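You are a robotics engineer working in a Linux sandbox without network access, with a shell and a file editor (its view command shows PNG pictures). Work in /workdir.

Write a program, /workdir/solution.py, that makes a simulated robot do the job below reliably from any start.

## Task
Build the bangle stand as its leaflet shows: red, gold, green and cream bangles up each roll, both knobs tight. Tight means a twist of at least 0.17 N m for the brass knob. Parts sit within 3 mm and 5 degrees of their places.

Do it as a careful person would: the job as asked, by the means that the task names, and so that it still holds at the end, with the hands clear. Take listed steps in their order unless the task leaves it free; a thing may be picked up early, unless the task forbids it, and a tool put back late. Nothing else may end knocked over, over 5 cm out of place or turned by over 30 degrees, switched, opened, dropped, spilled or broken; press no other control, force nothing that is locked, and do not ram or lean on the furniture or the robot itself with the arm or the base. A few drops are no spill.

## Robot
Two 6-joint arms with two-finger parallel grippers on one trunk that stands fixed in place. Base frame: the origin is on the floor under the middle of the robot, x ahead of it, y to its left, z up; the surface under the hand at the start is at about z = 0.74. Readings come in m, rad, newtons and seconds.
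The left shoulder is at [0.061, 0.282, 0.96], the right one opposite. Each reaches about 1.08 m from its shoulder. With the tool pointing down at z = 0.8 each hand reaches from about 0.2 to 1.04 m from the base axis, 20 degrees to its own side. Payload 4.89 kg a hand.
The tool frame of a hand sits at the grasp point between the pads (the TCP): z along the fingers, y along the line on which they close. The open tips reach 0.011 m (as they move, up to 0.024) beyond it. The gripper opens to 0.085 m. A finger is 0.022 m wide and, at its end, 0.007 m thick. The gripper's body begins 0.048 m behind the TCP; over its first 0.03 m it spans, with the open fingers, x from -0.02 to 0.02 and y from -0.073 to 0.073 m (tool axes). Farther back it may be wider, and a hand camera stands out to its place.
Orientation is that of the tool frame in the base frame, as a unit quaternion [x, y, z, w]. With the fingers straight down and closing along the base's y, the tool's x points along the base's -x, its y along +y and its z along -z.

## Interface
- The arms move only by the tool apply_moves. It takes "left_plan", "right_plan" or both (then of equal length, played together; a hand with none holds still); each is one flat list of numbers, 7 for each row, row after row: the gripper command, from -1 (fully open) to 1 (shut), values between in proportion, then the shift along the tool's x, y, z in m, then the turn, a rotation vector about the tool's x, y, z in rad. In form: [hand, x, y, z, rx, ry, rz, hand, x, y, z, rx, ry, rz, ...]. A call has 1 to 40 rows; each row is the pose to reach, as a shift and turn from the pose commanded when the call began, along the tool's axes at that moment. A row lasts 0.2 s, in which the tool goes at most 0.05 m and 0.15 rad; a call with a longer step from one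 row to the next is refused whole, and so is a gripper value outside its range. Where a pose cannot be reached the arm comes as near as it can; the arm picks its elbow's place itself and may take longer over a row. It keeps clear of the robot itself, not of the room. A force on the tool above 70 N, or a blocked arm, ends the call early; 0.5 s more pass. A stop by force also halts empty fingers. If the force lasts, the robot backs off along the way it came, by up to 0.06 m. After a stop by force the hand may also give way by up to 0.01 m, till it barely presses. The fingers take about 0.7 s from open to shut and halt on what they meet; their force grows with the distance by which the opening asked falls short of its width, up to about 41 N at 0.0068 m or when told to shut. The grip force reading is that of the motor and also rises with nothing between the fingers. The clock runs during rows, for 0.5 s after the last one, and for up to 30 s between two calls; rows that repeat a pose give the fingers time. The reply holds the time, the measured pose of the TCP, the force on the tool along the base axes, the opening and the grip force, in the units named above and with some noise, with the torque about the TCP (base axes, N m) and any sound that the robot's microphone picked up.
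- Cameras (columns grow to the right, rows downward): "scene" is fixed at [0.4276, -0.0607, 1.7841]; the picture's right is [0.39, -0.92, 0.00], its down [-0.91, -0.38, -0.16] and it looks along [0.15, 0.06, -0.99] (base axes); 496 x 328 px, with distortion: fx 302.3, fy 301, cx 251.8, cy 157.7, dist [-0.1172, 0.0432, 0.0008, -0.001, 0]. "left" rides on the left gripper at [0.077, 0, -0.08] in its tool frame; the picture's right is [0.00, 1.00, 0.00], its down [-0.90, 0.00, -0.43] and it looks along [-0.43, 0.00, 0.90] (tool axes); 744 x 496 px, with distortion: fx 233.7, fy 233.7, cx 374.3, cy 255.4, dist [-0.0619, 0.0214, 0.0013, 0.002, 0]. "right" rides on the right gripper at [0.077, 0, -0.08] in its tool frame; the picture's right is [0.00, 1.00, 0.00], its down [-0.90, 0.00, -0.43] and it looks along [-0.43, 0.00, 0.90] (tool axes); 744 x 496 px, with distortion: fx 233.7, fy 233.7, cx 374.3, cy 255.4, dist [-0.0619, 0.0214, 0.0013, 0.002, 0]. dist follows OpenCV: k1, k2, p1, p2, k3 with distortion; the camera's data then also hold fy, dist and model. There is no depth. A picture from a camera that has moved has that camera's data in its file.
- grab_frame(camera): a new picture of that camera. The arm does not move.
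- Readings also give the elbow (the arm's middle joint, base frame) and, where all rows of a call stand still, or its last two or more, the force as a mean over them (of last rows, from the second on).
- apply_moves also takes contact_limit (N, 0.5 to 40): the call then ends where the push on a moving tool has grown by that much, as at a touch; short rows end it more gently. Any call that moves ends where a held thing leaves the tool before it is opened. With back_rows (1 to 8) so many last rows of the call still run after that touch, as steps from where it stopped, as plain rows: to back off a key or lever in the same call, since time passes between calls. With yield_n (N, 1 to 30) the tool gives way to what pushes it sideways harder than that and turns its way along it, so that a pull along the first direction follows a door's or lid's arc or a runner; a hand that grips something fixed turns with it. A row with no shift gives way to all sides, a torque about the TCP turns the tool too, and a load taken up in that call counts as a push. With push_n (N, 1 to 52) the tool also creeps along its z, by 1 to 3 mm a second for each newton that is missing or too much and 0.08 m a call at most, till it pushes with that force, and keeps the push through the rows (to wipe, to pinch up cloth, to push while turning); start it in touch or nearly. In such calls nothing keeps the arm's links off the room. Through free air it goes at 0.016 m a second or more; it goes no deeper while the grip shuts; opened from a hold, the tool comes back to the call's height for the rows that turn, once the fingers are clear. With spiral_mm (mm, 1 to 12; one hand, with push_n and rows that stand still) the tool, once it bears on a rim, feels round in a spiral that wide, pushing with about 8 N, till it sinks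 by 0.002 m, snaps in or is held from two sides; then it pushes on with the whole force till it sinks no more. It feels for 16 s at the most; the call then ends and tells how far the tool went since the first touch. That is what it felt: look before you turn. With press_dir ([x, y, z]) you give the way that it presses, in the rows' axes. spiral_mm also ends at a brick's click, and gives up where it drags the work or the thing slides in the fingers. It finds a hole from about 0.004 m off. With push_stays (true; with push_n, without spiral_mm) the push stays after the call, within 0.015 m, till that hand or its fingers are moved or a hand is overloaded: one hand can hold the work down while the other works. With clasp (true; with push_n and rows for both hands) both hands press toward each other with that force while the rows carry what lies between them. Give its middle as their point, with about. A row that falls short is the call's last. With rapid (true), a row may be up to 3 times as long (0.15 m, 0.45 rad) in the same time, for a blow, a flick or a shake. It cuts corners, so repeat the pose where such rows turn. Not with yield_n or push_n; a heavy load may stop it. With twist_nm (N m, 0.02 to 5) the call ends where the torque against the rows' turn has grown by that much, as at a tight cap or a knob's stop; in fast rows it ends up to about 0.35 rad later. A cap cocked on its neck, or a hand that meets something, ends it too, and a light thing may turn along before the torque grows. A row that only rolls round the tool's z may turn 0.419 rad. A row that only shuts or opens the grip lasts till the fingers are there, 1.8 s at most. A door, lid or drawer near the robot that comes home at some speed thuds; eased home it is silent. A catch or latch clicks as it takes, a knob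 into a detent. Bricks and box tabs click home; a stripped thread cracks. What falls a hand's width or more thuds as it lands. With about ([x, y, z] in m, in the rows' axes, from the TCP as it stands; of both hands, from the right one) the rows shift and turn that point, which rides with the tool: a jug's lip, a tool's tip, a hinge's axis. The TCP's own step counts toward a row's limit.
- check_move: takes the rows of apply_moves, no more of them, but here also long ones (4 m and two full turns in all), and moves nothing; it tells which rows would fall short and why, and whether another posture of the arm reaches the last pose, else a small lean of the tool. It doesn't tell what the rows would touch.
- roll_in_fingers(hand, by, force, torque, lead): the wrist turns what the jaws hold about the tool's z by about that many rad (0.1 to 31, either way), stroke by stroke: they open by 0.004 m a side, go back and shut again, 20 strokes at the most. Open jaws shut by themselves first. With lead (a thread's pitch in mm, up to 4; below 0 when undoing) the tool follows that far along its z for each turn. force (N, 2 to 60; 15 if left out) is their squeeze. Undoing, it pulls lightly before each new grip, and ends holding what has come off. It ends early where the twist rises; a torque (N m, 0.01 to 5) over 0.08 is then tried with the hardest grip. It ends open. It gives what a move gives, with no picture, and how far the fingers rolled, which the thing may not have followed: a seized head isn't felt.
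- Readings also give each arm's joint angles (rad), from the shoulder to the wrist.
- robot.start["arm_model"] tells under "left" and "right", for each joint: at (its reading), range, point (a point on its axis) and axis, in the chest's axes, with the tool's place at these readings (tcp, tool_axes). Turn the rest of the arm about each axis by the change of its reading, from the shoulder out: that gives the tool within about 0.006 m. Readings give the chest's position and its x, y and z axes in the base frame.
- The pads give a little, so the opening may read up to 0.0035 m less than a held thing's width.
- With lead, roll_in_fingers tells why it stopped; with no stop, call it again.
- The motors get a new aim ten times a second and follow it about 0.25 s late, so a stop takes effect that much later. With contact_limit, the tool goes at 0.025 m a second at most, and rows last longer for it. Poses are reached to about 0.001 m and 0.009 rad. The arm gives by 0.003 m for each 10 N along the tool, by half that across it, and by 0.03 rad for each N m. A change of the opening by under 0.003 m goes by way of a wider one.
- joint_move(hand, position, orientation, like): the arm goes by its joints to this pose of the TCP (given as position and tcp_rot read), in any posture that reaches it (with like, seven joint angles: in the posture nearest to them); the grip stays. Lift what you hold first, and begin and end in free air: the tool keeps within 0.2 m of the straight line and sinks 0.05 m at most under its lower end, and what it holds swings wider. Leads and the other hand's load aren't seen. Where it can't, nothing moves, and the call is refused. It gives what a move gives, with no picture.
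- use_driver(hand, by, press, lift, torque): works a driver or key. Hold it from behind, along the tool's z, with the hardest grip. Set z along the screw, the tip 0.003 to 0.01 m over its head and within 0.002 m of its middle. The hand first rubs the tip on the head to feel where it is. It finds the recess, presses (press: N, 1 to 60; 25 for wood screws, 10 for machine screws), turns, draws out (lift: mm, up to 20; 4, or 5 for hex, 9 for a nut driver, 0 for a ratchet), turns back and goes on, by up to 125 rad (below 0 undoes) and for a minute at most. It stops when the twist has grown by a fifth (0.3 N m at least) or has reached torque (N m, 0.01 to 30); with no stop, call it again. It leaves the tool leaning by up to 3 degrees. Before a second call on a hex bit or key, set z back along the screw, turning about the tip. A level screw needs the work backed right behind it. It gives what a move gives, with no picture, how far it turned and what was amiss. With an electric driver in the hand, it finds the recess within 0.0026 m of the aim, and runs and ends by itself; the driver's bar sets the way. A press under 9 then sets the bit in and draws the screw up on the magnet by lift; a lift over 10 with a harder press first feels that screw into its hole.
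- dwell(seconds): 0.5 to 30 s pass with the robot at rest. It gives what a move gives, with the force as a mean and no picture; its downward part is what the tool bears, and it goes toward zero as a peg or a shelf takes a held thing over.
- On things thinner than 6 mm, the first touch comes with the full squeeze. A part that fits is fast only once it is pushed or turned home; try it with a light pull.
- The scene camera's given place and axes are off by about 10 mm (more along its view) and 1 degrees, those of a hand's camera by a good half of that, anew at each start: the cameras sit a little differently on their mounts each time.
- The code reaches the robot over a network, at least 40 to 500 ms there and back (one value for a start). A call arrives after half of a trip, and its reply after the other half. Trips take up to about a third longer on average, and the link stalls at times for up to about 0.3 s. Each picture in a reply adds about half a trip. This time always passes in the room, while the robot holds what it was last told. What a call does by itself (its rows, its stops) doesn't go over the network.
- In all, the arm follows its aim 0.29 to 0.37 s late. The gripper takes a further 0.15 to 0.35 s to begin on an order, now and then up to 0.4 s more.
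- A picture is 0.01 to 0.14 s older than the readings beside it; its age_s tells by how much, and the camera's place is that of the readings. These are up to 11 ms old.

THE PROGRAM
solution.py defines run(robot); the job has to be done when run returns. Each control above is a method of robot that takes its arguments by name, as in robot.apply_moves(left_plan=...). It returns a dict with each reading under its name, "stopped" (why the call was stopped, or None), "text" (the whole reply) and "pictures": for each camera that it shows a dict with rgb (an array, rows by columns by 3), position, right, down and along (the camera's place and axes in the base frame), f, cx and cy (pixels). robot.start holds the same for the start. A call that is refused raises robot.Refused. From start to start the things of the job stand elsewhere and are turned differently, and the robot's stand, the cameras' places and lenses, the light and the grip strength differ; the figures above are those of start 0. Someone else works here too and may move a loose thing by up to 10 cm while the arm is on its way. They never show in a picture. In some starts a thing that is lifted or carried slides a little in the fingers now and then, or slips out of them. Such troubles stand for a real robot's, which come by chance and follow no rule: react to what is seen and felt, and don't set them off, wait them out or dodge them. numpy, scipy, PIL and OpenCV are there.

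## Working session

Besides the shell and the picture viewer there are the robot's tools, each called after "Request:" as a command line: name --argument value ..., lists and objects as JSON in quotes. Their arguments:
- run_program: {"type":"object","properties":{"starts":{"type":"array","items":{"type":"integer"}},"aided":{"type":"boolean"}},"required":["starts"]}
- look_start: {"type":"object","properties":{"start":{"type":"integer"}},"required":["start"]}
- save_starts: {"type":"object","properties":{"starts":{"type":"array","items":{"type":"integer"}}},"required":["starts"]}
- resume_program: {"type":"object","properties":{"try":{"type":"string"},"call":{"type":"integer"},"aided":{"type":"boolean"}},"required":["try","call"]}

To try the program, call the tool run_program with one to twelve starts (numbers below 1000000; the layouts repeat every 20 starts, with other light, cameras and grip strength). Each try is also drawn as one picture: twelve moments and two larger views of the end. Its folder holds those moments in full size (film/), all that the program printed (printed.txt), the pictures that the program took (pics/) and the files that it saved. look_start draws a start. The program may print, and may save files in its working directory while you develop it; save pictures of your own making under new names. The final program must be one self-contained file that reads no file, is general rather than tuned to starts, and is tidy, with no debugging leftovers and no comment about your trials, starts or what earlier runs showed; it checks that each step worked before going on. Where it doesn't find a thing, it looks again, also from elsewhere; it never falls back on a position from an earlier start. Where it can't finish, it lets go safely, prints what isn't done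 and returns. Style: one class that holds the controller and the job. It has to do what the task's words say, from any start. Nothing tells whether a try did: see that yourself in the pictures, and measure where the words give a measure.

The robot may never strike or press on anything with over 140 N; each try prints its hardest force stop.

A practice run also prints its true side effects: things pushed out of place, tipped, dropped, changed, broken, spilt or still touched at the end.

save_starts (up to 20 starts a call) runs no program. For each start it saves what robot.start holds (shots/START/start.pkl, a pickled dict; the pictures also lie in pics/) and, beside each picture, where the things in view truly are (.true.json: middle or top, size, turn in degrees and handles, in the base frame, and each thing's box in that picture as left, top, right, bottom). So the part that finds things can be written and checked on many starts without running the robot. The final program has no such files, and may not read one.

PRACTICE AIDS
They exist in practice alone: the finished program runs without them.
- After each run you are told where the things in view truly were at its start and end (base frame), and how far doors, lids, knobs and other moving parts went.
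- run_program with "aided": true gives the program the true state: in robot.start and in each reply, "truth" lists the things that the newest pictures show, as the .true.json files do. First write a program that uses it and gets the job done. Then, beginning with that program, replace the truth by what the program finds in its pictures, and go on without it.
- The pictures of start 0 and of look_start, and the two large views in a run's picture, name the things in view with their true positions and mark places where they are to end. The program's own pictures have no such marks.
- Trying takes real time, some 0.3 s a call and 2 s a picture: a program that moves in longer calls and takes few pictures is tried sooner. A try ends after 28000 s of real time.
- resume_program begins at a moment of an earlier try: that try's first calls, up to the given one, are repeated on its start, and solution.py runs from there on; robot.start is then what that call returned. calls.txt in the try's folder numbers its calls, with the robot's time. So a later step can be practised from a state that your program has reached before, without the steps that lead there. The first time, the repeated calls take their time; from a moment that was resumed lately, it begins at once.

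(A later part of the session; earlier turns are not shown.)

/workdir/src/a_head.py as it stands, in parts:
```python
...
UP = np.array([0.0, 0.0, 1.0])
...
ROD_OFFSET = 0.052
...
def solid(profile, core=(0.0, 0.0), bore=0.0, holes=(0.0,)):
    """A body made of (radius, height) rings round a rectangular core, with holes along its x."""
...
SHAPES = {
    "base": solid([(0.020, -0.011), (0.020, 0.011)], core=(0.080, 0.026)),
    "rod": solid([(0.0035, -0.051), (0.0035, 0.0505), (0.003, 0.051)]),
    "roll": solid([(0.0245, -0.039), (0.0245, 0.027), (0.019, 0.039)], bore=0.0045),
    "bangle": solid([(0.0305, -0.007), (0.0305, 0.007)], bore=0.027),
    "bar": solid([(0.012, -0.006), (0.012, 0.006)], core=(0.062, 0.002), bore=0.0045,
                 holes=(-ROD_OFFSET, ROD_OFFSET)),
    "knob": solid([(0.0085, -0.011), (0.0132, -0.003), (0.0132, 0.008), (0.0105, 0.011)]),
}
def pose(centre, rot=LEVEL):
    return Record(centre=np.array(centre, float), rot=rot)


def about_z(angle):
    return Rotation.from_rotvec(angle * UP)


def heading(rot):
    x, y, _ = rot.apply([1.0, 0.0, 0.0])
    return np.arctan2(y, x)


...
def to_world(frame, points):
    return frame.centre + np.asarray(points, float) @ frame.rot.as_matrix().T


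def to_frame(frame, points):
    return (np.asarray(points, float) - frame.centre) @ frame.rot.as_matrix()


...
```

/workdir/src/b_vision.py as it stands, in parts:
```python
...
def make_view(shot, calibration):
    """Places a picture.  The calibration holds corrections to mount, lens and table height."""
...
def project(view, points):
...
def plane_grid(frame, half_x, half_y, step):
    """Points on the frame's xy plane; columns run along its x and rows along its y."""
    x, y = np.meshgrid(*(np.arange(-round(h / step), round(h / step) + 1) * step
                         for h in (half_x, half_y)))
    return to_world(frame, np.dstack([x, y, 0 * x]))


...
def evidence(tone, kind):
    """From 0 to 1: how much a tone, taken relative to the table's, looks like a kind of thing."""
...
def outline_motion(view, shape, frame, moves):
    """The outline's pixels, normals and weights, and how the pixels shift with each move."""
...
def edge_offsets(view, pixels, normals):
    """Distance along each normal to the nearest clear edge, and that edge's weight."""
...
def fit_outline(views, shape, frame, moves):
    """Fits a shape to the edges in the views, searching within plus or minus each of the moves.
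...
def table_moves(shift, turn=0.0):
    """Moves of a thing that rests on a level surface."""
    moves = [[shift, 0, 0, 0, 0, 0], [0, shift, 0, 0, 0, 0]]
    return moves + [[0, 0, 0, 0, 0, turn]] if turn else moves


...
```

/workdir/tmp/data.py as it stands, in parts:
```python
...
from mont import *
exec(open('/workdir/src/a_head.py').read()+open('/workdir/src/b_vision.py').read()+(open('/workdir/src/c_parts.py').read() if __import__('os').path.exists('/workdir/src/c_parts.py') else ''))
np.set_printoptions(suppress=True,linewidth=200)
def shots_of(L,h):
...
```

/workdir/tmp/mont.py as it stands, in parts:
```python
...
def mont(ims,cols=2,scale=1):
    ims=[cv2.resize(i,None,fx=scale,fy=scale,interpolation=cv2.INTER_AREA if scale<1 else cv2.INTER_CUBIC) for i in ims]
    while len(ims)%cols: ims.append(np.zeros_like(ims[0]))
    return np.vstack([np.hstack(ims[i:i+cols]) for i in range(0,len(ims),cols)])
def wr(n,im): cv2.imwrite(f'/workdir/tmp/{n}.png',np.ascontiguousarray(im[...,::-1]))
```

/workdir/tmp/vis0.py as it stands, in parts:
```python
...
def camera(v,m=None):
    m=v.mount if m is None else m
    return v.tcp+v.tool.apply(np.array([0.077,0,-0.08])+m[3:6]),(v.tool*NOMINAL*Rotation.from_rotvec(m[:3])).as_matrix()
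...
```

```bash
cd /workdir && cat tmp/t5.py tmp/t6.py tmp/mont.py; ls runs; ls runs/004_start0 runs/005_start0; cat runs/005_start0/printed.txt | cut -c1-220 | head -60
```

```text
exec(open('tmp/data.py').read())
cal=np.load('tmp/cal0r.npy')
A=shots_of(pickle.load(open('runs/005_start0/log.pkl','rb')),'right')+shots_of(pickle.load(open('runs/006_start0/log.pkl','rb')),'right')
ims=[]
for i,x in enumerate(A):
    if not x.tag.startswith('grip'): continue
    k=x.tag[4:]; sh=SHAPES[k]; v=make_view(x,cal); v0=make_view(A[i-1],cal)
    f0=pose([*v.tool.centre[:2],sh.half],about_z(heading(v.tool.rot)))
    fp,sp=fit_outline([v0],sh,f0,table_moves(0.005,0.05 if k=='bar' else 0))
    f,s=fit_outline([v],sh,f0,table_moves(0.005,0.05 if k=='bar' else 0)); h=relative(v.tool,f)
    print(k,'pre',(to_frame(v.tool,fp.centre)*1e3).round(2),round(sp,2),'grip',(h.centre*1e3).round(2),round(s,2))
    for y in A[i:i+3]:
        w=make_view(y,cal); X,Y,Z=w.tool.rot.as_matrix().T; t0=time.time()
        g,s=fit_outline([w],sh,compose(w.tool,h),[np.r_[X*0.008,0,0,0],np.r_[Z*0.008,0,0,0],np.r_[0,0,0,Y*0.25]]); r=relative(w.tool,g)
        print('   ',y.tag,(r.centre*1e3).round(2),np.degrees((r.rot*h.rot.inv()).as_rotvec()).round(1),round(s,2),round(time.time()-t0,2))
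    if len(ims)<2 or i>=24: ims.append(draw(w,sh,g,sc={'knob':6,'bar':2}.get(k,3),half={'knob':45,'bar':135}.get(k,90)))
wr('a',mont(ims,3))
exec(open('tmp/data.py').read())
cal=np.load('tmp/cal0r.npy')
L4=pickle.load(open('runs/004_start0/log.pkl','rb')); print([(i,l['tag'],l['last']['right_finger_gap']) for i,l in enumerate(L4)][14:])
A=shots_of(pickle.load(open('runs/005_start0/log.pkl','rb')),'right')+shots_of(pickle.load(open('runs/006_start0/log.pkl','rb')),'right')
ims=[]
for i in [0,7,31,37]:
    v=make_view(A[i],cal); r,c=np.mgrid[0:496,0:744]
    pts=cv2.undistortPoints(np.float32(np.c_[c.ravel(),r.ravel()])[:,None],np.array([[v.lens[0],0,v.lens[2]],[0,v.lens[1],v.lens[3]],[0,0,1]]),v.lens[4:]).reshape(496,744,2)
    m=in_sight(v,to_world(v.camera,np.dstack([pts,np.ones((496,744))])*0.5)).astype(np.uint8)
    im=(255*(v.rgb/255.)**0.6).astype(np.uint8); im[cv2.morphologyEx(m,cv2.MORPH_GRADIENT,np.ones((2,2)))>0]=(0,255,255); ims.append(im[230:])
wr('a',mont(ims,2))
ims=[]
for i,k in [(7,'bangle'),(25,'bangle'),(37,'knob')]:
    v=make_view(A[i],cal); sh=SHAPES[k]
    f,s=fit_outline([make_view(A[i-1],cal)],sh,pose([*v.tool.centre[:2],sh.half]),table_moves(0.005)); c=to_frame(v.tool,f.centre); c[1]=0; f=pose(to_world(v.tool,c))
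    ims.append(draw(v,sh,f,sc=5 if k=='bangle' else 10,half=66 if k=='bangle' else 33))
wr('b',mont(ims,3))
import sys,pickle,cv2,numpy as np
def mont(ims,cols=2,scale=1):
    ims=[cv2.resize(i,None,fx=scale,fy=scale,interpolation=cv2.INTER_AREA if scale<1 else cv2.INTER_CUBIC) for i in ims]
    while len(ims)%cols: ims.append(np.zeros_like(ims[0]))
    return np.vstack([np.hstack(ims[i:i+cols]) for i in range(0,len(ims),cols)])
def wr(n,im): cv2.imwrite(f'/workdir/tmp/{n}.png',np.ascontiguousarray(im[...,::-1]))
002_start1
003_start0
004_start0
005_start0
006_start0
007_start0
008_start0
009_start0
010_start0
011_start1
011_start11
011_start15
011_start2
011_start3
011_start4
011_start6
011_start8
012_start20
012_start21
012_start22
012_start23
012_start24
012_start25
012_start26
012_start27
012_start28
012_start29
runs/004_start0:
calls.txt
film
film.png
log.pkl
pics
printed.txt
solution.py

runs/005_start0:
calls.txt
film
film.png
log.pkl
pics
printed.txt
solution.py
go right t 2.2 p [ 0.8158 -0.1561  0.9687] err [-0.7  1.1 -1.3] rot [0. 4. 0.] F [0.4, 0.0, -1.1] T [0.0, 0.0, 0.02] gap 0.071 0.0 None
go right t 3.7 p [ 0.8178 -0.1568  0.8422] err [1.3 0.4 0.2] rot [0. 2. 0.] F [-0.5, 0.2, -0.3] T [0.01, -0.01, -0.04] gap 0.071 0.1 None
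go right t 4.9 p [ 0.8161 -0.1576  0.842 ] err [0.9 0.  0.2] rot [0. 0. 0.] F [0.5, -0.4, -0.2] T [0.0, 0.01, 0.02] gap 0.071 0.0 None
    servo resid [-0.4 -0.4 -0. ]
go right t 6.0 p [ 0.816  -0.1575  0.8419] err [ 0.4 -0.3  0.1] rot [0. 0. 0.] F [-0.3, 0.3, -0.6] T [0.0, 0.0, -0.01] gap 0.071 0.1 None
    servo resid [-0.5 -0.3 -0.1]
go right t 7.2 p [ 0.8172 -0.1571  0.8417] err [ 1.1 -0.2 -0.2] rot [0. 0. 0.] F [0.3, -0.4, -0.5] T [-0.04, 0.01, 0.01] gap 0.071 0.0 None
    servo resid [ 0.7  0.1 -0.3]
go right t 8.3 p [ 0.8161 -0.1575  0.8419] err [ 0.7 -0.5 -0.3] rot [0. 0. 0.] F [-0.5, -0.2, 0.0] T [-0.02, -0.01, -0.02] gap 0.071 0.2 None
    servo resid [-0.4 -0.3 -0.1]
go right t 9.8 p [ 0.8163 -0.1574  0.8028] err [ 0.9 -0.4  0.6] rot [0. 0. 0.] F [0.1, 0.0, -0.8] T [0.0, 0.02, -0.01] gap 0.071 0.0 None
go right t 12.5 p [ 0.8163 -0.1574  0.8028] err [ 0.9 -0.4  0.6] rot [0. 0. 0.] F [-0.3, -0.4, 0.4] T [0.02, -0.02, 0.0] gap 0.0501 23.9 None
go right t 14.3 p [ 0.816  -0.1574  0.9704] err [-0.5 -0.2  0.4] rot [0. 2. 0.] F [0.2, 0.8, -1.2] T [0.01, -0.01, -0.04] gap 0.0501 24.3 None
go right t 16.4 p [0.6856 0.0046 0.9704] err [-0.1  0.4  0.4] rot [0. 0. 0.] F [0.1, -0.2, -0.2] T [-0.03, 0.0, -0.02] gap 0.0501 24.1 None
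go right t 17.3 p [0.6847 0.0045 0.9329] err [-1.   0.3  0.9] rot [0. 0. 0.] F [-0.3, 0.0, -0.6] T [0.0, -0.02, 0.02] gap 0.0501 23.8 None
go right t 18.5 p [0.6862 0.0038 0.9312] err [-0.6 -0.1  0.1] rot [0. 0. 0.] F [0.8, -0.4, -1.3] T [-0.03, -0.04, 0.0] gap 0.0501 24.3 None
    servo resid [ 0.5 -0.4 -0.8]
go right t 19.6 p [0.6863 0.004  0.9322] err [ 0.  -0.3  0.3] rot [0. 0. 0.] F [-0.6, -0.9, -0.4] T [0.0, 0.0, 0.0] gap 0.0501 23.5 None
    servo resid [ 0.6 -0.2  0.2]
go right t 20.8 p [0.6859 0.0049 0.932 ] err [0.2 0.4 0.3] rot [0. 0. 0.] F [0.2, -0.5, -1.0] T [0.01, 0.01, 0.0] gap 0.0501 24.1 None
    servo resid [0.2 0.7 0. ]
go right t 22.0 p [0.6854 0.0042 0.9314] err [-0.2  0.4 -0.3] rot [0. 0. 0.] F [0.1, 0.0, -0.2] T [-0.02, 0.0, -0.03] gap 0.0501 23.3 None
    servo resid [-0.3  0.  -0.6]
go right t 27.6 p [0.6855 0.0041 0.8249] err [-0.1  0.3  5.2] rot [0. 0. 0.] F [0.7, 0.3, 0.6] T [-0.01, -0.04, -0.03] gap 0.0501 23.9 stopped in row 23 (right hand): the force on the tool changed by as much as was asked
   TEXT ["stopped in row 23 (right hand): the force on the tool changed by as much as was asked; the commanded pose now lies on the row's line, as far along as the tool got"]
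go right t 29.4 p [0.6854 0.0042 0.8249] err [-0.1  0.1  0. ] rot [0. 0. 0.] F [0.0, -0.1, 0.4] T [0.03, 0.0, 0.03] gap 0.0653 0.0 None
go right t 31.0 p [0.6857 0.0029 0.9649] err [ 0.2 -1.2  0. ] rot [0. 0. 0.] F [0.2, -0.5, 0.5] T [0.01, 0.0, -0.01] gap 0.0653 0.1 None
go right t 33.9 p [ 0.5499 -0.3298  0.9692] err [-0.1  0.2 -0.8] rot [ 4. -2.  0.] F [0.9, 0.3, -0.4] T [0.03, -0.02, 0.02] gap 0.0653 0.1 None
go left t 35.2 p [0.5386 0.2643 0.9699] err [-0.4  0.3 -0.1] rot [0. 2. 0.] F [-1.1, -0.4, 0.3] T [0.01, -0.01, -0.03] gap 0.0712 0.1 None
go left t 36.8 p [0.5397 0.2639 0.8424] err [ 0.7 -0.1  0.4] rot [0. 2. 0.] F [-0.5, 0.5, -0.7] T [0.01, 0.03, -0.02] gap 0.0712 0.1 None
go left t 37.9 p [0.5386 0.2636 0.8424] err [ 0.3 -0.5  0.8] rot [0. 0. 0.] F [-0.4, -0.3, 0.2] T [0.03, 0.01, 0.01] gap 0.0712 0.0 None
    servo resid [-0.4 -0.4  0.4]
go left t 39.3 p [0.5395 0.2641 0.8414] err [ 0.8 -0.4  0.2] rot [0. 0. 0.] F [-1.0, -0.8, 0.7] T [0.0, 0.01, 0.02] gap 0.0712 0.1 None
    servo resid [ 0.5  0.1 -0.6]
go left t 40.4 p [0.5387 0.2637 0.8426] err [ 0.5 -0.7  0.8] rot [0. 0. 0.] F [-0.7, 0.9, 0.1] T [0.02, 0.01, -0.02] gap 0.0712 0.1 None
    servo resid [-0.3 -0.3  0.6]
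go left t 41.6 p [0.5387 0.2637 0.8414] err [ 0.2 -1.   0.2] rot [0. 0. 0.] F [0.6, 0.3, 0.3] T [-0.01, 0.0, 0.02] gap 0.0712 0.0 None
    servo resid [-0.3 -0.3 -0.6]
go left t 43.0 p [0.5389 0.2638 0.8017] err [ 0.4 -0.9  0.5] rot [0. 0. 0.] F [0.6, -0.1, 0.0] T [0.0, -0.05, 0.01] gap 0.0712 0.1 None
go left t 45.5 p [0.5389 0.2638 0.8014] err [ 0.4 -0.9  0.2] rot [0. 0. 0.] F [-0.8, -0.4, 0.0] T [0.01, 0.03, 0.0] gap 0.0498 24.1 None
go left t 47.3 p [0.5389 0.264  0.9695] err [-0.1  0.  -0.5] rot [0. 0. 0.] F [0.5, 0.1, -0.1] T [-0.03, 0.02, -0.01] gap 0.0498 23.8 None
go left t 49.4 p [0.6772 0.1083 0.9701] err [0.5 0.5 0.1] rot [0. 0. 0.] F [0.4, -0.2, -1.1] T [-0.02, 0.04, 0.02] gap 0.0498 23.8 None
go left t 50.4 p [0.6768 0.1084 0.9316] err [ 0.1  0.6 -0.4] rot [0. 0. 0.] F [0.5, 0.0, -1.2] T [-0.05, -0.01, -0.01] gap 0.0498 23.6 None
go left t 51.5 p [0.6767 0.1084 0.9318] err [ 0.2  1.2 -0.6] rot [0. 0. 0.] F [-0.1, -0.4, 0.1] T [-0.01, 0.02, -0.03] gap 0.0498 24.0 None
    servo resid [ 0.   0.6 -0.2]
go left t 52.6 p [0.6765 0.1064 0.9324] err [-0.  -0.2 -0.2] rot [0. 0. 0.] F [0.1, 0.1, -1.8] T [-0.02, 0.02, -0.01] gap 0.0498 23.8 None
    servo resid [-0.2 -1.4  0.4]
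go left t 53.8 p [0.677  0.1077 0.9322] err [ 0.3 -0.3 -0. ] rot [0. 0. 0.] F [0.4, 0.2, -0.7] T [0.02, -0.01, 0.0] gap 0.0498 24.2 None
    servo resid [ 0.3 -0.1  0.2]
go left t 55.0 p [0.6765 0.1086 0.932 ] err [ 0.2  0.5 -0. ] rot [0. 0. 0.] F [1.1, -0.2, -1.0] T [0.0, 0.0, 0.0] gap 0.0498 23.5 None
    servo resid [-0.2  0.8  0. ]
go left t 60.6 p [0.6766 0.1077 0.8234] err [ 0.3 -0.4  3.4] rot [0. 0. 0.] F [-0.5, -0.5, 0.4] T [0.0, -0.01, -0.01] gap 0.0498 23.9 stopped in row 23 (left hand): the force on the tool changed by as much as was asked; 
   TEXT ["stopped in row 23 (left hand): the force on the tool changed by as much as was asked; the commanded pose now lies on the row's line, as far along as the tool got"]
go left t 62.6 p [0.6766 0.1077 0.8234] err [0. 0. 0.] rot [0. 0. 0.] F [-0.6, -0.3, -0.2] T [-0.01, 0.01, 0.03] gap 0.065 0.0 None
go left t 64.2 p [0.6768 0.1077 0.964 ] err [0.2 0.  0.6] rot [ 0. -2.  0.] F [-0.8, -0.4, 0.0] T [0.0, 0.0, -0.03] gap 0.065 0.1 None
go left t 66.6 p [0.5502 0.3805 0.9697] err [ 0.2  0.5 -0.3] rot [-4. -2.  0.] F [0.1, 0.8, 0.7] T [0.01, -0.05, -0.02] gap 0.065 0.1 None
go left t 68.6 p [0.4295 0.2111 0.9707] err [0.5 1.1 0.7] rot [ 0. -4.  0.] F [-0.2, -0.5, 0.2] T [0.03, -0.03, -0.02] gap 0.0834 0.0 None
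go left t 70.3 p [0.4292 0.2105 0.8032] err [0.2 0.5 0.2] rot [-2.  0.  0.] F [0.4, 1.0, 0.4] T [-0.02, 0.0, -0.01] gap 0.0834 0.0 None
go left t 71.5 p [0.4289 0.2099 0.8031] err [0.1 0.4 0.3] rot [-2. -2.  0.] F [0.5, 0.0, -0.7] T [-0.01, 0.01, 0.02] gap 0.0834 0.2 None
    servo resid [-0.1 -0.1  0.1]
```

View /workdir/tmp/b.png

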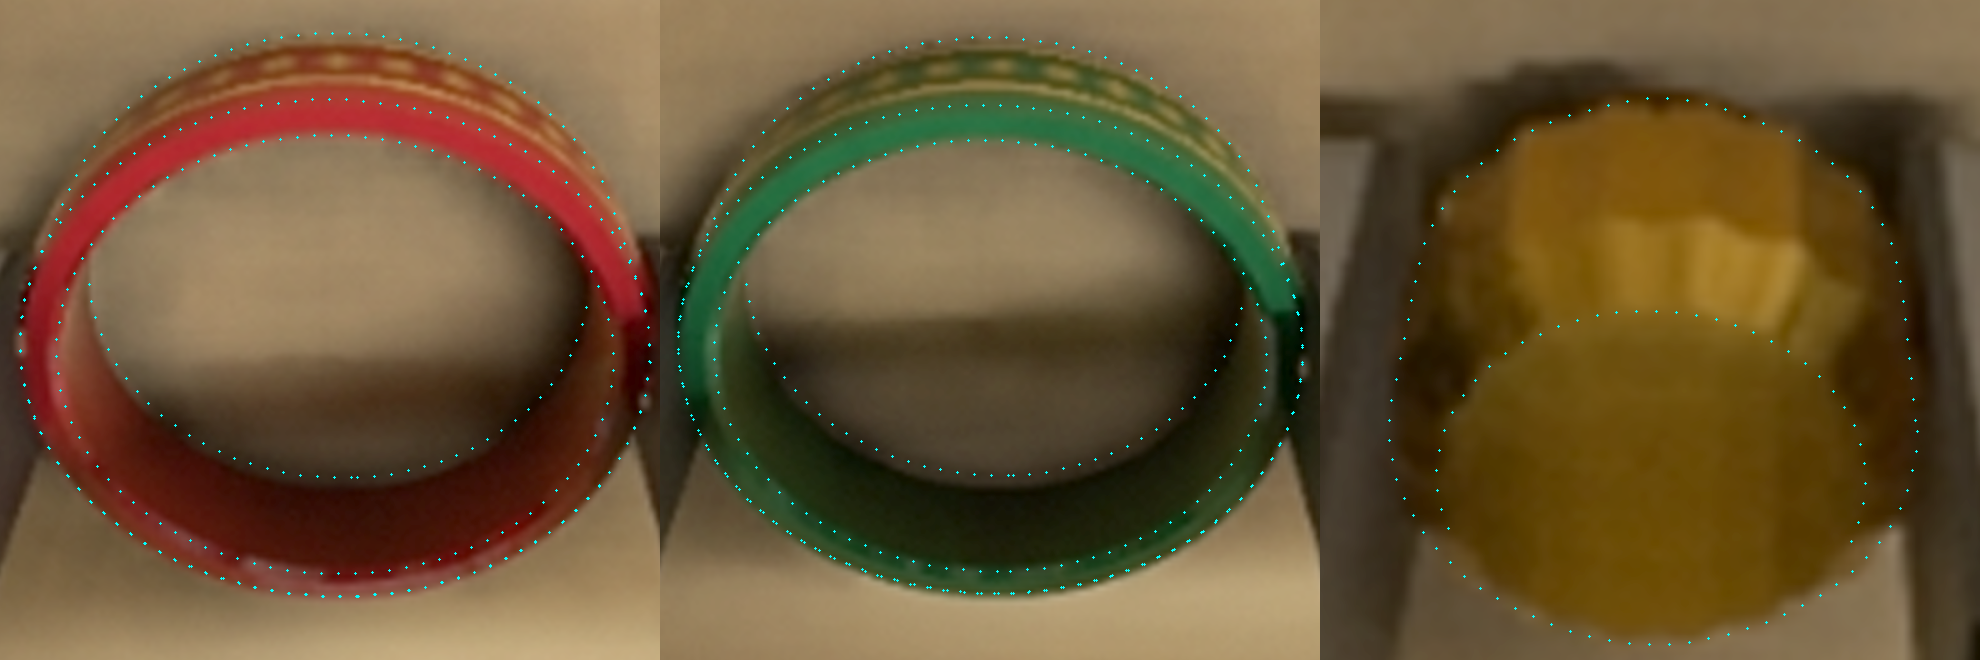

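View /workdir/start0/pics/000_scene.png

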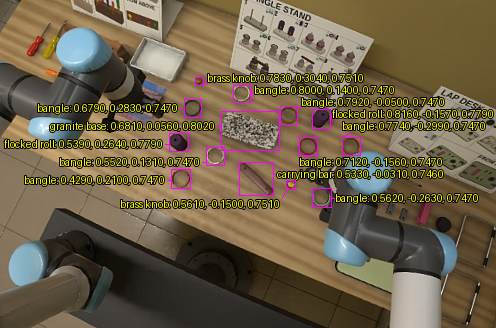

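```bash
cd /workdir && cat tmp/t4.py; python3 - <<'E'
import pickle,numpy as np
np.set_printoptions(suppress=True,precision=2,linewidth=200)
c=pickle.load(open('tmp/cal012.pkl','rb'),) if False else None
exec(open('tmp/data.py').read())
c=pickle.load(open('tmp/cal012.pkl','rb'))
print(np.array([v[0][9] for v in c.values()])*1e3)
for r in ['005','006','007','008','009','010']:
    L=pickle.load(open(f'runs/{r}_start0/log.pkl','rb')); print(r,[(l['hand'][0],l['tag']) for l in L][:70])
E
```

```text
exec(open('tmp/data.py').read())
NAME={'bangle':'bangle','roll':'flocked roll','knob':'brass knob','bar':'carrying bar'}
C=pickle.load(open('tmp/cal011.pkl','rb'))
H=[]
for (s,h),cal in C.items():
    L=pickle.load(open(f'runs/011_start{s}/log.pkl','rb')); S=shots_of(L,h)
    for x in S:
        if x.tag=='pre bangle':
            v=make_view(x,cal); t=min((t for t in x.truth if t['name']=='bangle'),key=lambda t:np.hypot(*(v.tool.centre[:2]-t['centre'][:2])))
            fr=pose([*t['centre'][:2],0.007]); hole=sample(v,v.tone,plane_grid(fr,0.009,0.009,0.003)).mean((0,1)); f2,sup=fit_outline([v],SHAPES['bangle'],fr,table_moves(0.006))
            i,o=tones_beside(v,SHAPES['bangle'],f2)
            H.append([*hole,*np.median(o,0),sup])
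print(np.array(H).round(2)[np.argsort(np.array(H)[:,2])])
C=pickle.load(open('tmp/cal012.pkl','rb')); E={k:[] for k in NAME}
for (s,h),(cal,st) in C.items():
    L=pickle.load(open(f'runs/012_start{s}/log.pkl','rb')); S=shots_of(L,h)
    for x in S:
        v=make_view(x,cal)
        for t in x.truth:
            k=[k for k in NAME if NAME[k]==t['name']]
            if not k: continue
            k=k[0]; fr=pose([*t['centre'][:2],SHAPES[k].half],about_z(np.radians(t['yaw']))); d=fr.centre-v.camera.centre; tan=np.hypot(*d[:2])/-d[2]
            if tan>1 or in_sight(v,to_world(fr,np.vstack(SHAPES[k].rings))).mean()<1: continue
            f2,sup=fit_outline([v],SHAPES[k],fr,table_moves(0.004,0.05 if k=='bar' else 0)); e=(f2.centre-fr.centre)[:2]*1e3
            if np.hypot(*e)<3: E[k].append([tan,e@d[:2]/np.hypot(*d[:2]),*e])
for k,e in E.items():
    e=np.array(e); print(k,len(e),[(a,e[(e[:,0]>a)&(e[:,0]<a+0.2),1].mean().round(2).item()) for a in (0,.2,.4,.6,.8)],e[:,2:].mean(0).round(2),e[:,2:].std(0).round(2))
[ 0.07 -0.31  0.2   0.13  0.51  0.75 -0.27  0.07  0.04  0.23  0.04 -0.36  0.29  0.41  0.18 -0.2  -0.46  0.09 -0.33  0.01]
005 [('r', 'preroll'), ('r', 'griproll'), ('r', 'heldroll'), ('r', 'over'), ('r', 'seated'), ('r', 'after'), ('l', 'preroll'), ('l', 'griproll'), ('l', 'heldroll'), ('l', 'over'), ('l', 'seated'), ('l', 'after'), ('l', 'prebangle'), ('l', 'gripbangle'), ('l', 'heldbangle'), ('l', 'over'), ('l', 'seated'), ('l', 'after'), ('r', 'prebangle'), ('r', 'gripbangle'), ('r', 'heldbangle'), ('r', 'over'), ('r', 'seated'), ('r', 'after'), ('r', 'prebangle'), ('r', 'gripbangle'), ('r', 'heldbangle'), ('r', 'over'), ('r', 'seated'), ('r', 'after'), ('r', 'prebangle'), ('r', 'gripbangle'), ('r', 'heldbangle'), ('r', 'over'), ('r', 'seated'), ('r', 'after'),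 ('l', 'prebangle'), ('l', 'gripbangle'), ('l', 'heldbangle'), ('l', 'over'), ('l', 'seated'), ('l', 'after'), ('r', 'prebangle'), ('r', 'gripbangle'), ('r', 'heldbangle'), ('r', 'over'), ('r', 'seated'), ('r', 'after'), ('l', 'prebangle'), ('l', 'gripbangle'), ('l', 'heldbangle'), ('l', 'over'), ('l', 'seated'), ('l', 'after'), ('l', 'prebangle'), ('l', 'gripbangle'), ('l', 'heldbangle'), ('l', 'over'), ('l', 'seated'), ('l', 'after')]
006 [('r', 'prebar'), ('r', 'gripbar'), ('r', 'heldbar'), ('r', 'over'), ('r', 'seated'), ('r', 'after'), ('r', 'preknob'), ('r', 'gripknob'), ('r', 'heldknob'), ('r', 'over'), ('r', 'seated')]
007 [('r', 'heldbar'), ('r', 't'), ('r', 't'), ('r', 'heldknob'), ('r', 't')]
008 [('r', 't'), ('r', 't'), ('r', 'heldknob'), ('r', 't')]
009 [('r', 't'), ('r', 't'), ('r', 't'), ('r', 't')]
010 [('r', 't'), ('r', 't'), ('r', 't'), ('r', 't'), ('r', 't'), ('r', 't'), ('r', 't'), ('r', 't'), ('r', 't'), ('r', 't'), ('r', 't'), ('r', 't'), ('r', 't'), ('r', 't'), ('r', 't')]
```

```bash
cd /workdir && cat > tmp/t7.py <<'E'
exec(open('tmp/data.py').read())
from scipy.optimize import minimize
NAME={'bangle':'bangle','roll':'flocked roll','knob':'brass knob','bar':'carrying bar'}
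cal=np.load('tmp/cal0r.npy')
A=shots_of(pickle.load(open('runs/005_start0/log.pkl','rb')),'right')+shots_of(pickle.load(open('runs/006_start0/log.pkl','rb')),'right')
D={k:[] for k in NAME}
for i,x in enumerate(A):
    if x.tag.startswith('grip'):
        k=x.tag[4:]; v=make_view(x,cal); D[k].append(([v,make_view(A[i-1],cal)],pose([*v.tool.centre[:2],SHAPES[k].half],about_z(heading(v.tool.rot)))))
C=pickle.load(open('tmp/cal011.pkl','rb'))
for (s,h),c in C.items():
    S=shots_of(pickle.load(open(f'runs/011_start{s}/log.pkl','rb')),h)
    for x in S:
        if x.tag.startswith('pre '):
            k=[k for k in NAME if NAME[k]==x.tag[4:]][0]; v=make_view(x,c); t=min((t for t in x.truth if t['name']==NAME[k]),key=lambda t:np.hypot(*(v.tool.centre[:2]-t['centre'][:2])))
            if len(D[k])<9: D[k].append(([v],pose([*t['centre'][:2],SHAPES[k].half],about_z(np.radians(t['yaw'])))))
def mk(k,p):
    p=np.array(p)*1e-3
    if k=='bangle': return solid([(p[0]-p[1],-.007),(p[0],-.007+p[2]),(p[0],.007-p[2]),(p[0]-p[1],.007)],bore=p[3])
    if k=='knob': return solid([(p[0],-.011),(p[1],p[2]),(p[1],p[3]),(p[4],.011)])
    if k=='roll': return solid([(p[0],-.039),(p[0],p[1]),(p[2],.039)],bore=p[3])
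    if k=='bar': return solid([(p[0],-.006),(p[0],.006)],core=(p[1]-p[0],max(p[2]-p[0],1e-4)),bore=p[3],holes=(-ROD_OFFSET,ROD_OFFSET))
def cost(p,k,fits):
    sh=mk(k,p); tot=[]
    for (vs,_),f in zip(D[k],fits):
        for v in vs:
            px,n,w,_=outline_motion(v,sh,f,np.array(table_moves(.001)))
            o,c=edge_offsets(v,px,n); tot.append(np.average(c/(1+(o/0.8)**2),weights=w))
    return -np.mean(tot)
for k,p in [('knob',[8.5,13.2,-3,7.5,10.2]),('roll',[24.5,27,19,4.5]),('bar',[12,74,14,4.5]),('bangle',[30.5,0.3,1,27])]:
    for it in range(2):
        fits=[fit_outline(vs,mk(k,p),f,table_moves(0.004,0.05 if k=='bar' else 0))[0] for vs,f in D[k]]
        r=minimize(cost,p,args=(k,fits),method='Nelder-Mead',options=dict(maxfev=90,initial_simplex=np.vstack([p,p+0.6*np.eye(len(p))])))
        print(k,len(D[k]),round(cost(p,k,fits),3),round(r.fun,3),r.x.round(2),flush=True); p=r.x
E
time python3 tmp/t7.py
```

```text
knob 9 -0.707 -0.758 [ 8.82 13.28 -2.    6.94 10.44]
knob 9 -0.761 -0.767 [ 9.04 13.35 -1.82  6.82 10.47]
roll 6 -0.834 -0.893 [24.68 27.35 18.91  4.38]
roll 6 -0.902 -0.907 [24.72 27.2  18.85  4.37]
bar 6 -0.644 -0.733 [11.82 74.7  13.51  4.44]
bar 6 -0.795 -0.808 [12.06 74.75 13.37  4.42]
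bangle 9 -0.629 -0.686 [30.61  0.01  1.47 26.9 ]
bangle 9 -0.696 -0.698 [30.67  0.04  1.69 26.87]
real	0m20.397s
user	0m19.856s
sys	0m1.357s
```

```bash
cd /workdir && cat > tmp/t8.py <<'E'
exec(open('tmp/data.py').read())
C=pickle.load(open('tmp/cal012.pkl','rb'))
LEVELS=np.array([0.0,0.008,0.016,0.03,0.045,0.065,0.09,0.13,0.18])
G=plane_grid(pose([0.65,0,0]),0.5,0.7,0.005)
ims=[];raw=[]
for s in (20,21,23,25,26,28):
    L=pickle.load(open(f'runs/012_start{s}/log.pkl','rb')); H=np.full(G.shape[:2],0.3); t0=time.time()
    for h in ('left','right'):
        for j,x in enumerate(shots_of(L,h)):
            v=make_view(x,C[s,h][0])
            bare=np.uint8(evidence(v.tone,'anything')<0.5)
            bare=cv2.morphologyEx(bare,cv2.MORPH_OPEN,np.ones((5,5)))
            if j==1 and s in(20,28): raw.append(np.hstack([v.rgb,v.rgb*(1-bare[...,None])]))
            for z in LEVELS:
                o=H>z; P=G[o]+z*UP
                px=project(v,P); ok=(px>2).all(1)&(px<[741,493]).all(1)&(to_frame(v.camera,P)[:,2]>0.02)&(v.camera.centre[2]>z+0.03)
                ok[ok]=bare[px[ok,1].round().astype(int),px[ok,0].round().astype(int)]>0
                H[o]=np.where(ok,z,H[o])
    print(s,time.time()-t0)
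    im=cv2.applyColorMap(np.uint8(255*(H/0.3)**0.5),cv2.COLORMAP_JET)[...,::-1].transpose(1,0,2)[::-1,::-1]
    ims.append(cv2.resize(np.ascontiguousarray(im),None,fx=2,fy=2,interpolation=cv2.INTER_NEAREST))
wr('a',mont(ims,3)); wr('b',mont(raw,1,0.9))
E
python3 tmp/t8.py
```

```text
20 0.5103578567504883
21 0.49822521209716797
23 0.5005791187286377
25 0.549558162689209
26 0.539309024810791
28 0.5723588466644287
```

View /workdir/tmp/a.png

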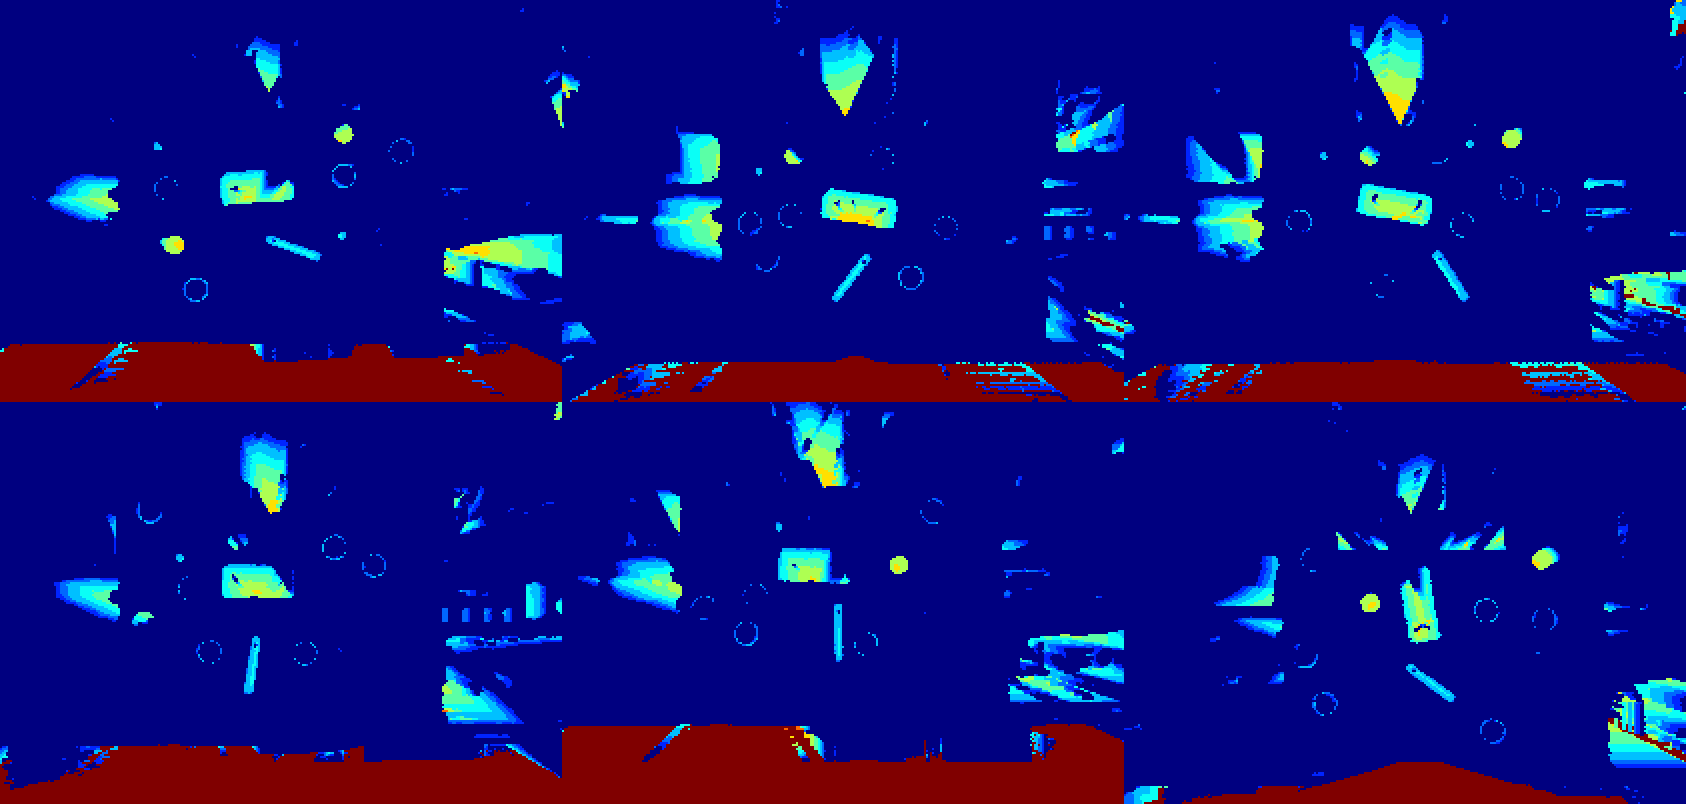

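View /workdir/tmp/b.png

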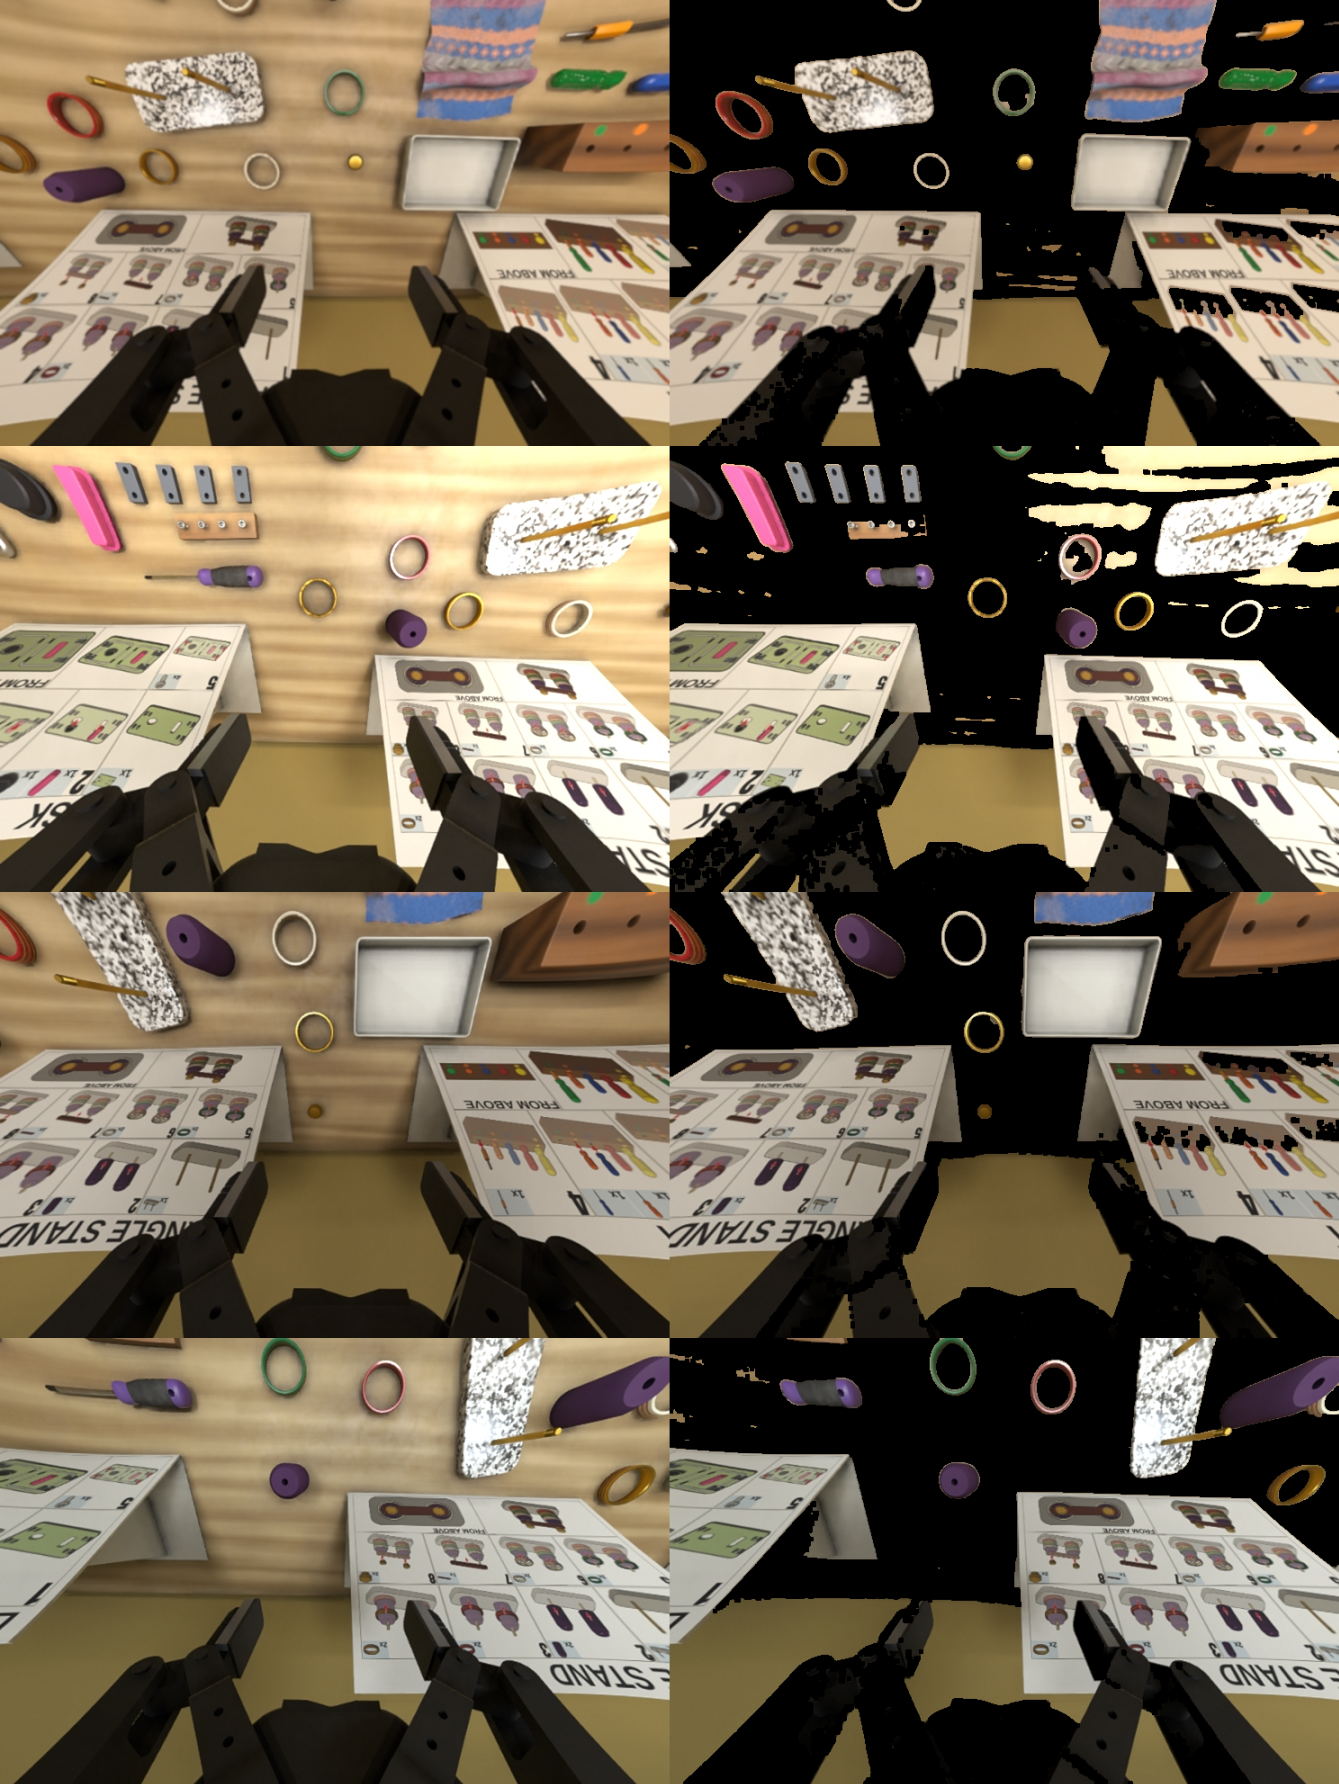

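```bash
cd /workdir && python3 - <<'E'
import re
s=open('src/a_head.py').read()
s=s.replace('''    "roll": solid([(0.0245, -0.039), (0.0245, 0.027), (0.019, 0.039)], bore=0.0045),
    "bangle": solid([(0.0305, -0.007), (0.0305, 0.007)], bore=0.027),
    "bar": solid([(0.012, -0.006), (0.012, 0.006)], core=(0.062, 0.002), bore=0.0045,
                 holes=(-ROD_OFFSET, ROD_OFFSET)),
    "knob": solid([(0.0085, -0.011), (0.0132, -0.003), (0.0132, 0.008), (0.0105, 0.011)]),''',
'''    "roll": solid([(0.0247, -0.039), (0.0247, 0.027), (0.0189, 0.039)], bore=0.0044),
    "bangle": solid([(0.0305, -0.007), (0.0305, 0.007)], bore=0.027),
    "bar": solid([(0.012, -0.006), (0.012, 0.006)], core=(0.0627, 0.0014), bore=0.0044,
                 holes=(-ROD_OFFSET, ROD_OFFSET)),
    "knob": solid([(0.009, -0.011), (0.0133, -0.002), (0.0133, 0.007), (0.0105, 0.011)]),''')
open('src/a_head.py','w').write(s)
E
cat > tmp/t9.py <<'E'
exec(open('tmp/t7.py').read().split("for k,p in [('knob'")[0])
# per loop residuals of the bangle by direction relative to the camera
k='bangle'; sh=SHAPES[k]; rows=[]
for vs,f in D[k]:
    f,_=fit_outline(vs,sh,f,table_moves(0.004))
    for j,v in enumerate(vs):
        eye=to_frame(f,v.camera.centre); a0=np.arctan2(eye[1],eye[0])
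        out=[]
        for (r,z) in [(0.0305,-0.007),(0.0305,0.007),(0.027,0.007),(0.027,-0.007)]:
            line=[]
            for a in (0,180) if z<0 else (0,90,180,270):
                if z<0 and (a==0)!=(r>0.03): continue
                an=a0+np.radians(a+np.linspace(-25,25,11)); P=np.c_[r*np.cos(an),r*np.sin(an),np.full(11,z)]
                px=project(v,to_world(f,P)); p2=project(v,to_world(f,P*[1+0.001/r,1+0.001/r,1])); n=p2-px; sc=np.linalg.norm(n,axis=1); n/=sc[:,None]
                o,c=edge_offsets(v,px,n); line.append(np.median(o/sc))
            out+=line
        rows.append([np.degrees(np.arctan2(np.hypot(*eye[:2]),eye[2])),*out])
print('view | foot-out near | top-out near,side,far,side | top-in near,side,far,side | foot-in far'); print(np.array(rows).round(1))
E
python3 tmp/t9.py; python3 tmp/t5.py
```

```text
view | foot-out near | top-out near,side,far,side | top-in near,side,far,side | foot-in far
[[38.4 -1.1  1.  -0.3  0.3  0.3  0.2 -0.5 -0.8 -0.2 -1.1]
 [29.2 -0.6  0.4  0.1  0.5 -0.3 -0.1  0.3 -0.2 -0.3  1.5]
 [38.3 -0.2 -0.5 -0.4  0.  -0.1  0.4 -0.7 -0.9 -0.3  1.4]
 [29.2  0.  -0.5 -0.2 -0.1 -0.1  0.1 -0.4 -0.9 -0.6  1.1]
 [38.2 -0.1 -0.4 -0.5  0.1  0.1  0.5  0.4 -1.  -0.1  1.2]
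 [29.2 -0.  -0.8  0.1 -0.1 -0.3  0.1 -0.2 -0.6 -0.4  1.2]
 [39.  -1.1 -0.4  0.   0.4  0.1  0.2 -0.4 -0.8 -0.5 -1.1]
 [29.7 -0.4  0.2 -0.1  0.3 -0.1  0.1 -0.  -0.5 -0.2  1.3]
 [28.2 -0.3 -0.1 -0.   0.2 -0.   0.2 -0.1 -0.4 -0.3  1.4]
 [28.4  1.2  0.9  0.3  0.6  0.3 -0.1 -0.2 -0.5 -0.   1.4]
 [30.4  0.3 -0.2  0.2  0.4  0.   0.1 -0.3 -0.5 -0.3  1.4]
 [30.3  0.  -0.4 -0.1  0.   0.2 -0.1  0.2 -0.6 -0.2  1.2]
 [28.8 -0.2 -0.2  0.   0.2  0.   0.6 -0.1 -0.3 -0.1  1.3]]
roll pre [ 0.02  0.31 23.98] 0.96 grip [ 0.06  0.07 23.98] 0.94
    griproll [ 0.16  0.07 23.87] [ 0.  0. -0.] 0.93 0.08
    heldroll [ 0.09  0.07 23.93] [0. 0. 0.] 0.94 0.08
    over [ 0.07  0.07 23.95] [0. 0. 0.] 0.94 0.08
bangle pre [ 0.9  -0.53 15.25] 0.94 grip [ 0.92  0.11 15.25] 0.73
    gripbangle [ 0.53  0.11 15.7 ] [ 0.  -1.1  0. ] 0.69 0.09
    heldbangle [ 1.32  0.11 15.51] [ 0.  -1.7  0. ] 0.77 0.09
    over [ 1.19  0.11 15.63] [-0. -2. -0.] 0.8 0.09
bangle pre [ 0.7  -0.19 16.07] 0.86 grip [ 0.27 -0.07 16.07] 0.77
    gripbangle [-0.35 -0.07 17.15] [ 0.  -1.2 -0. ] 0.81 0.09
    heldbangle [ 0.17 -0.07 16.47] [ 0.  -0.2 -0. ] 0.85 0.1
    over [ 1.15 -0.07 16.82] [-0.  -3.8 -0. ] 0.71 0.16
bangle pre [ 0.29 -0.55 16.51] 0.78 grip [-0.05  0.07 16.51] 0.74
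    gripbangle [-0.49  0.07 17.33] [-0.  -1.5  0. ] 0.77 0.09
    heldbangle [-0.1   0.07 16.83] [0.  0.6 0. ] 0.8 0.09
    over [ 1.09  0.07 17.13] [ 0.  -3.7  0. ] 0.77 0.09
bangle pre [ 0.23  0.16 15.97] 0.95 grip [-0.04  0.15 15.98] 0.82
    gripbangle [-0.35  0.15 16.4 ] [-0. -1. -0.] 0.76 0.09
    heldbangle [ 0.65  0.15 15.95] [ 0.  -1.8 -0. ] 0.75 0.09
    over [ 0.42  0.15 16.19] [ 0.  -2.1  0. ] 0.75 0.09
bar pre [-0.87 -0.44 20.24] 1.0 grip [-0.85  0.04 20.24] 0.98
    gripbar [-0.65  0.04 19.77] [-0.   0.7 -0. ] 0.96 0.08
    heldbar [-0.46  0.04 19.42] [ 0.   0.9 -0. ] 0.94 0.08
    over [-0.76  0.04 19.92] [-0.   0.7  0. ] 0.94 0.07
knob pre [-1.    0.1  19.31] 0.9 grip [-0.5   0.01 19.31] 0.89
    gripknob [-0.87  0.01 19.8 ] [-0.   0.2 -0. ] 0.89 0.06
    heldknob [-0.56  0.01 19.01] [-0.  -0.8  0. ] 0.92 0.05
    over [-0.12  0.01 18.09] [ 0.   1.5 -0. ] 0.85 0.05
```

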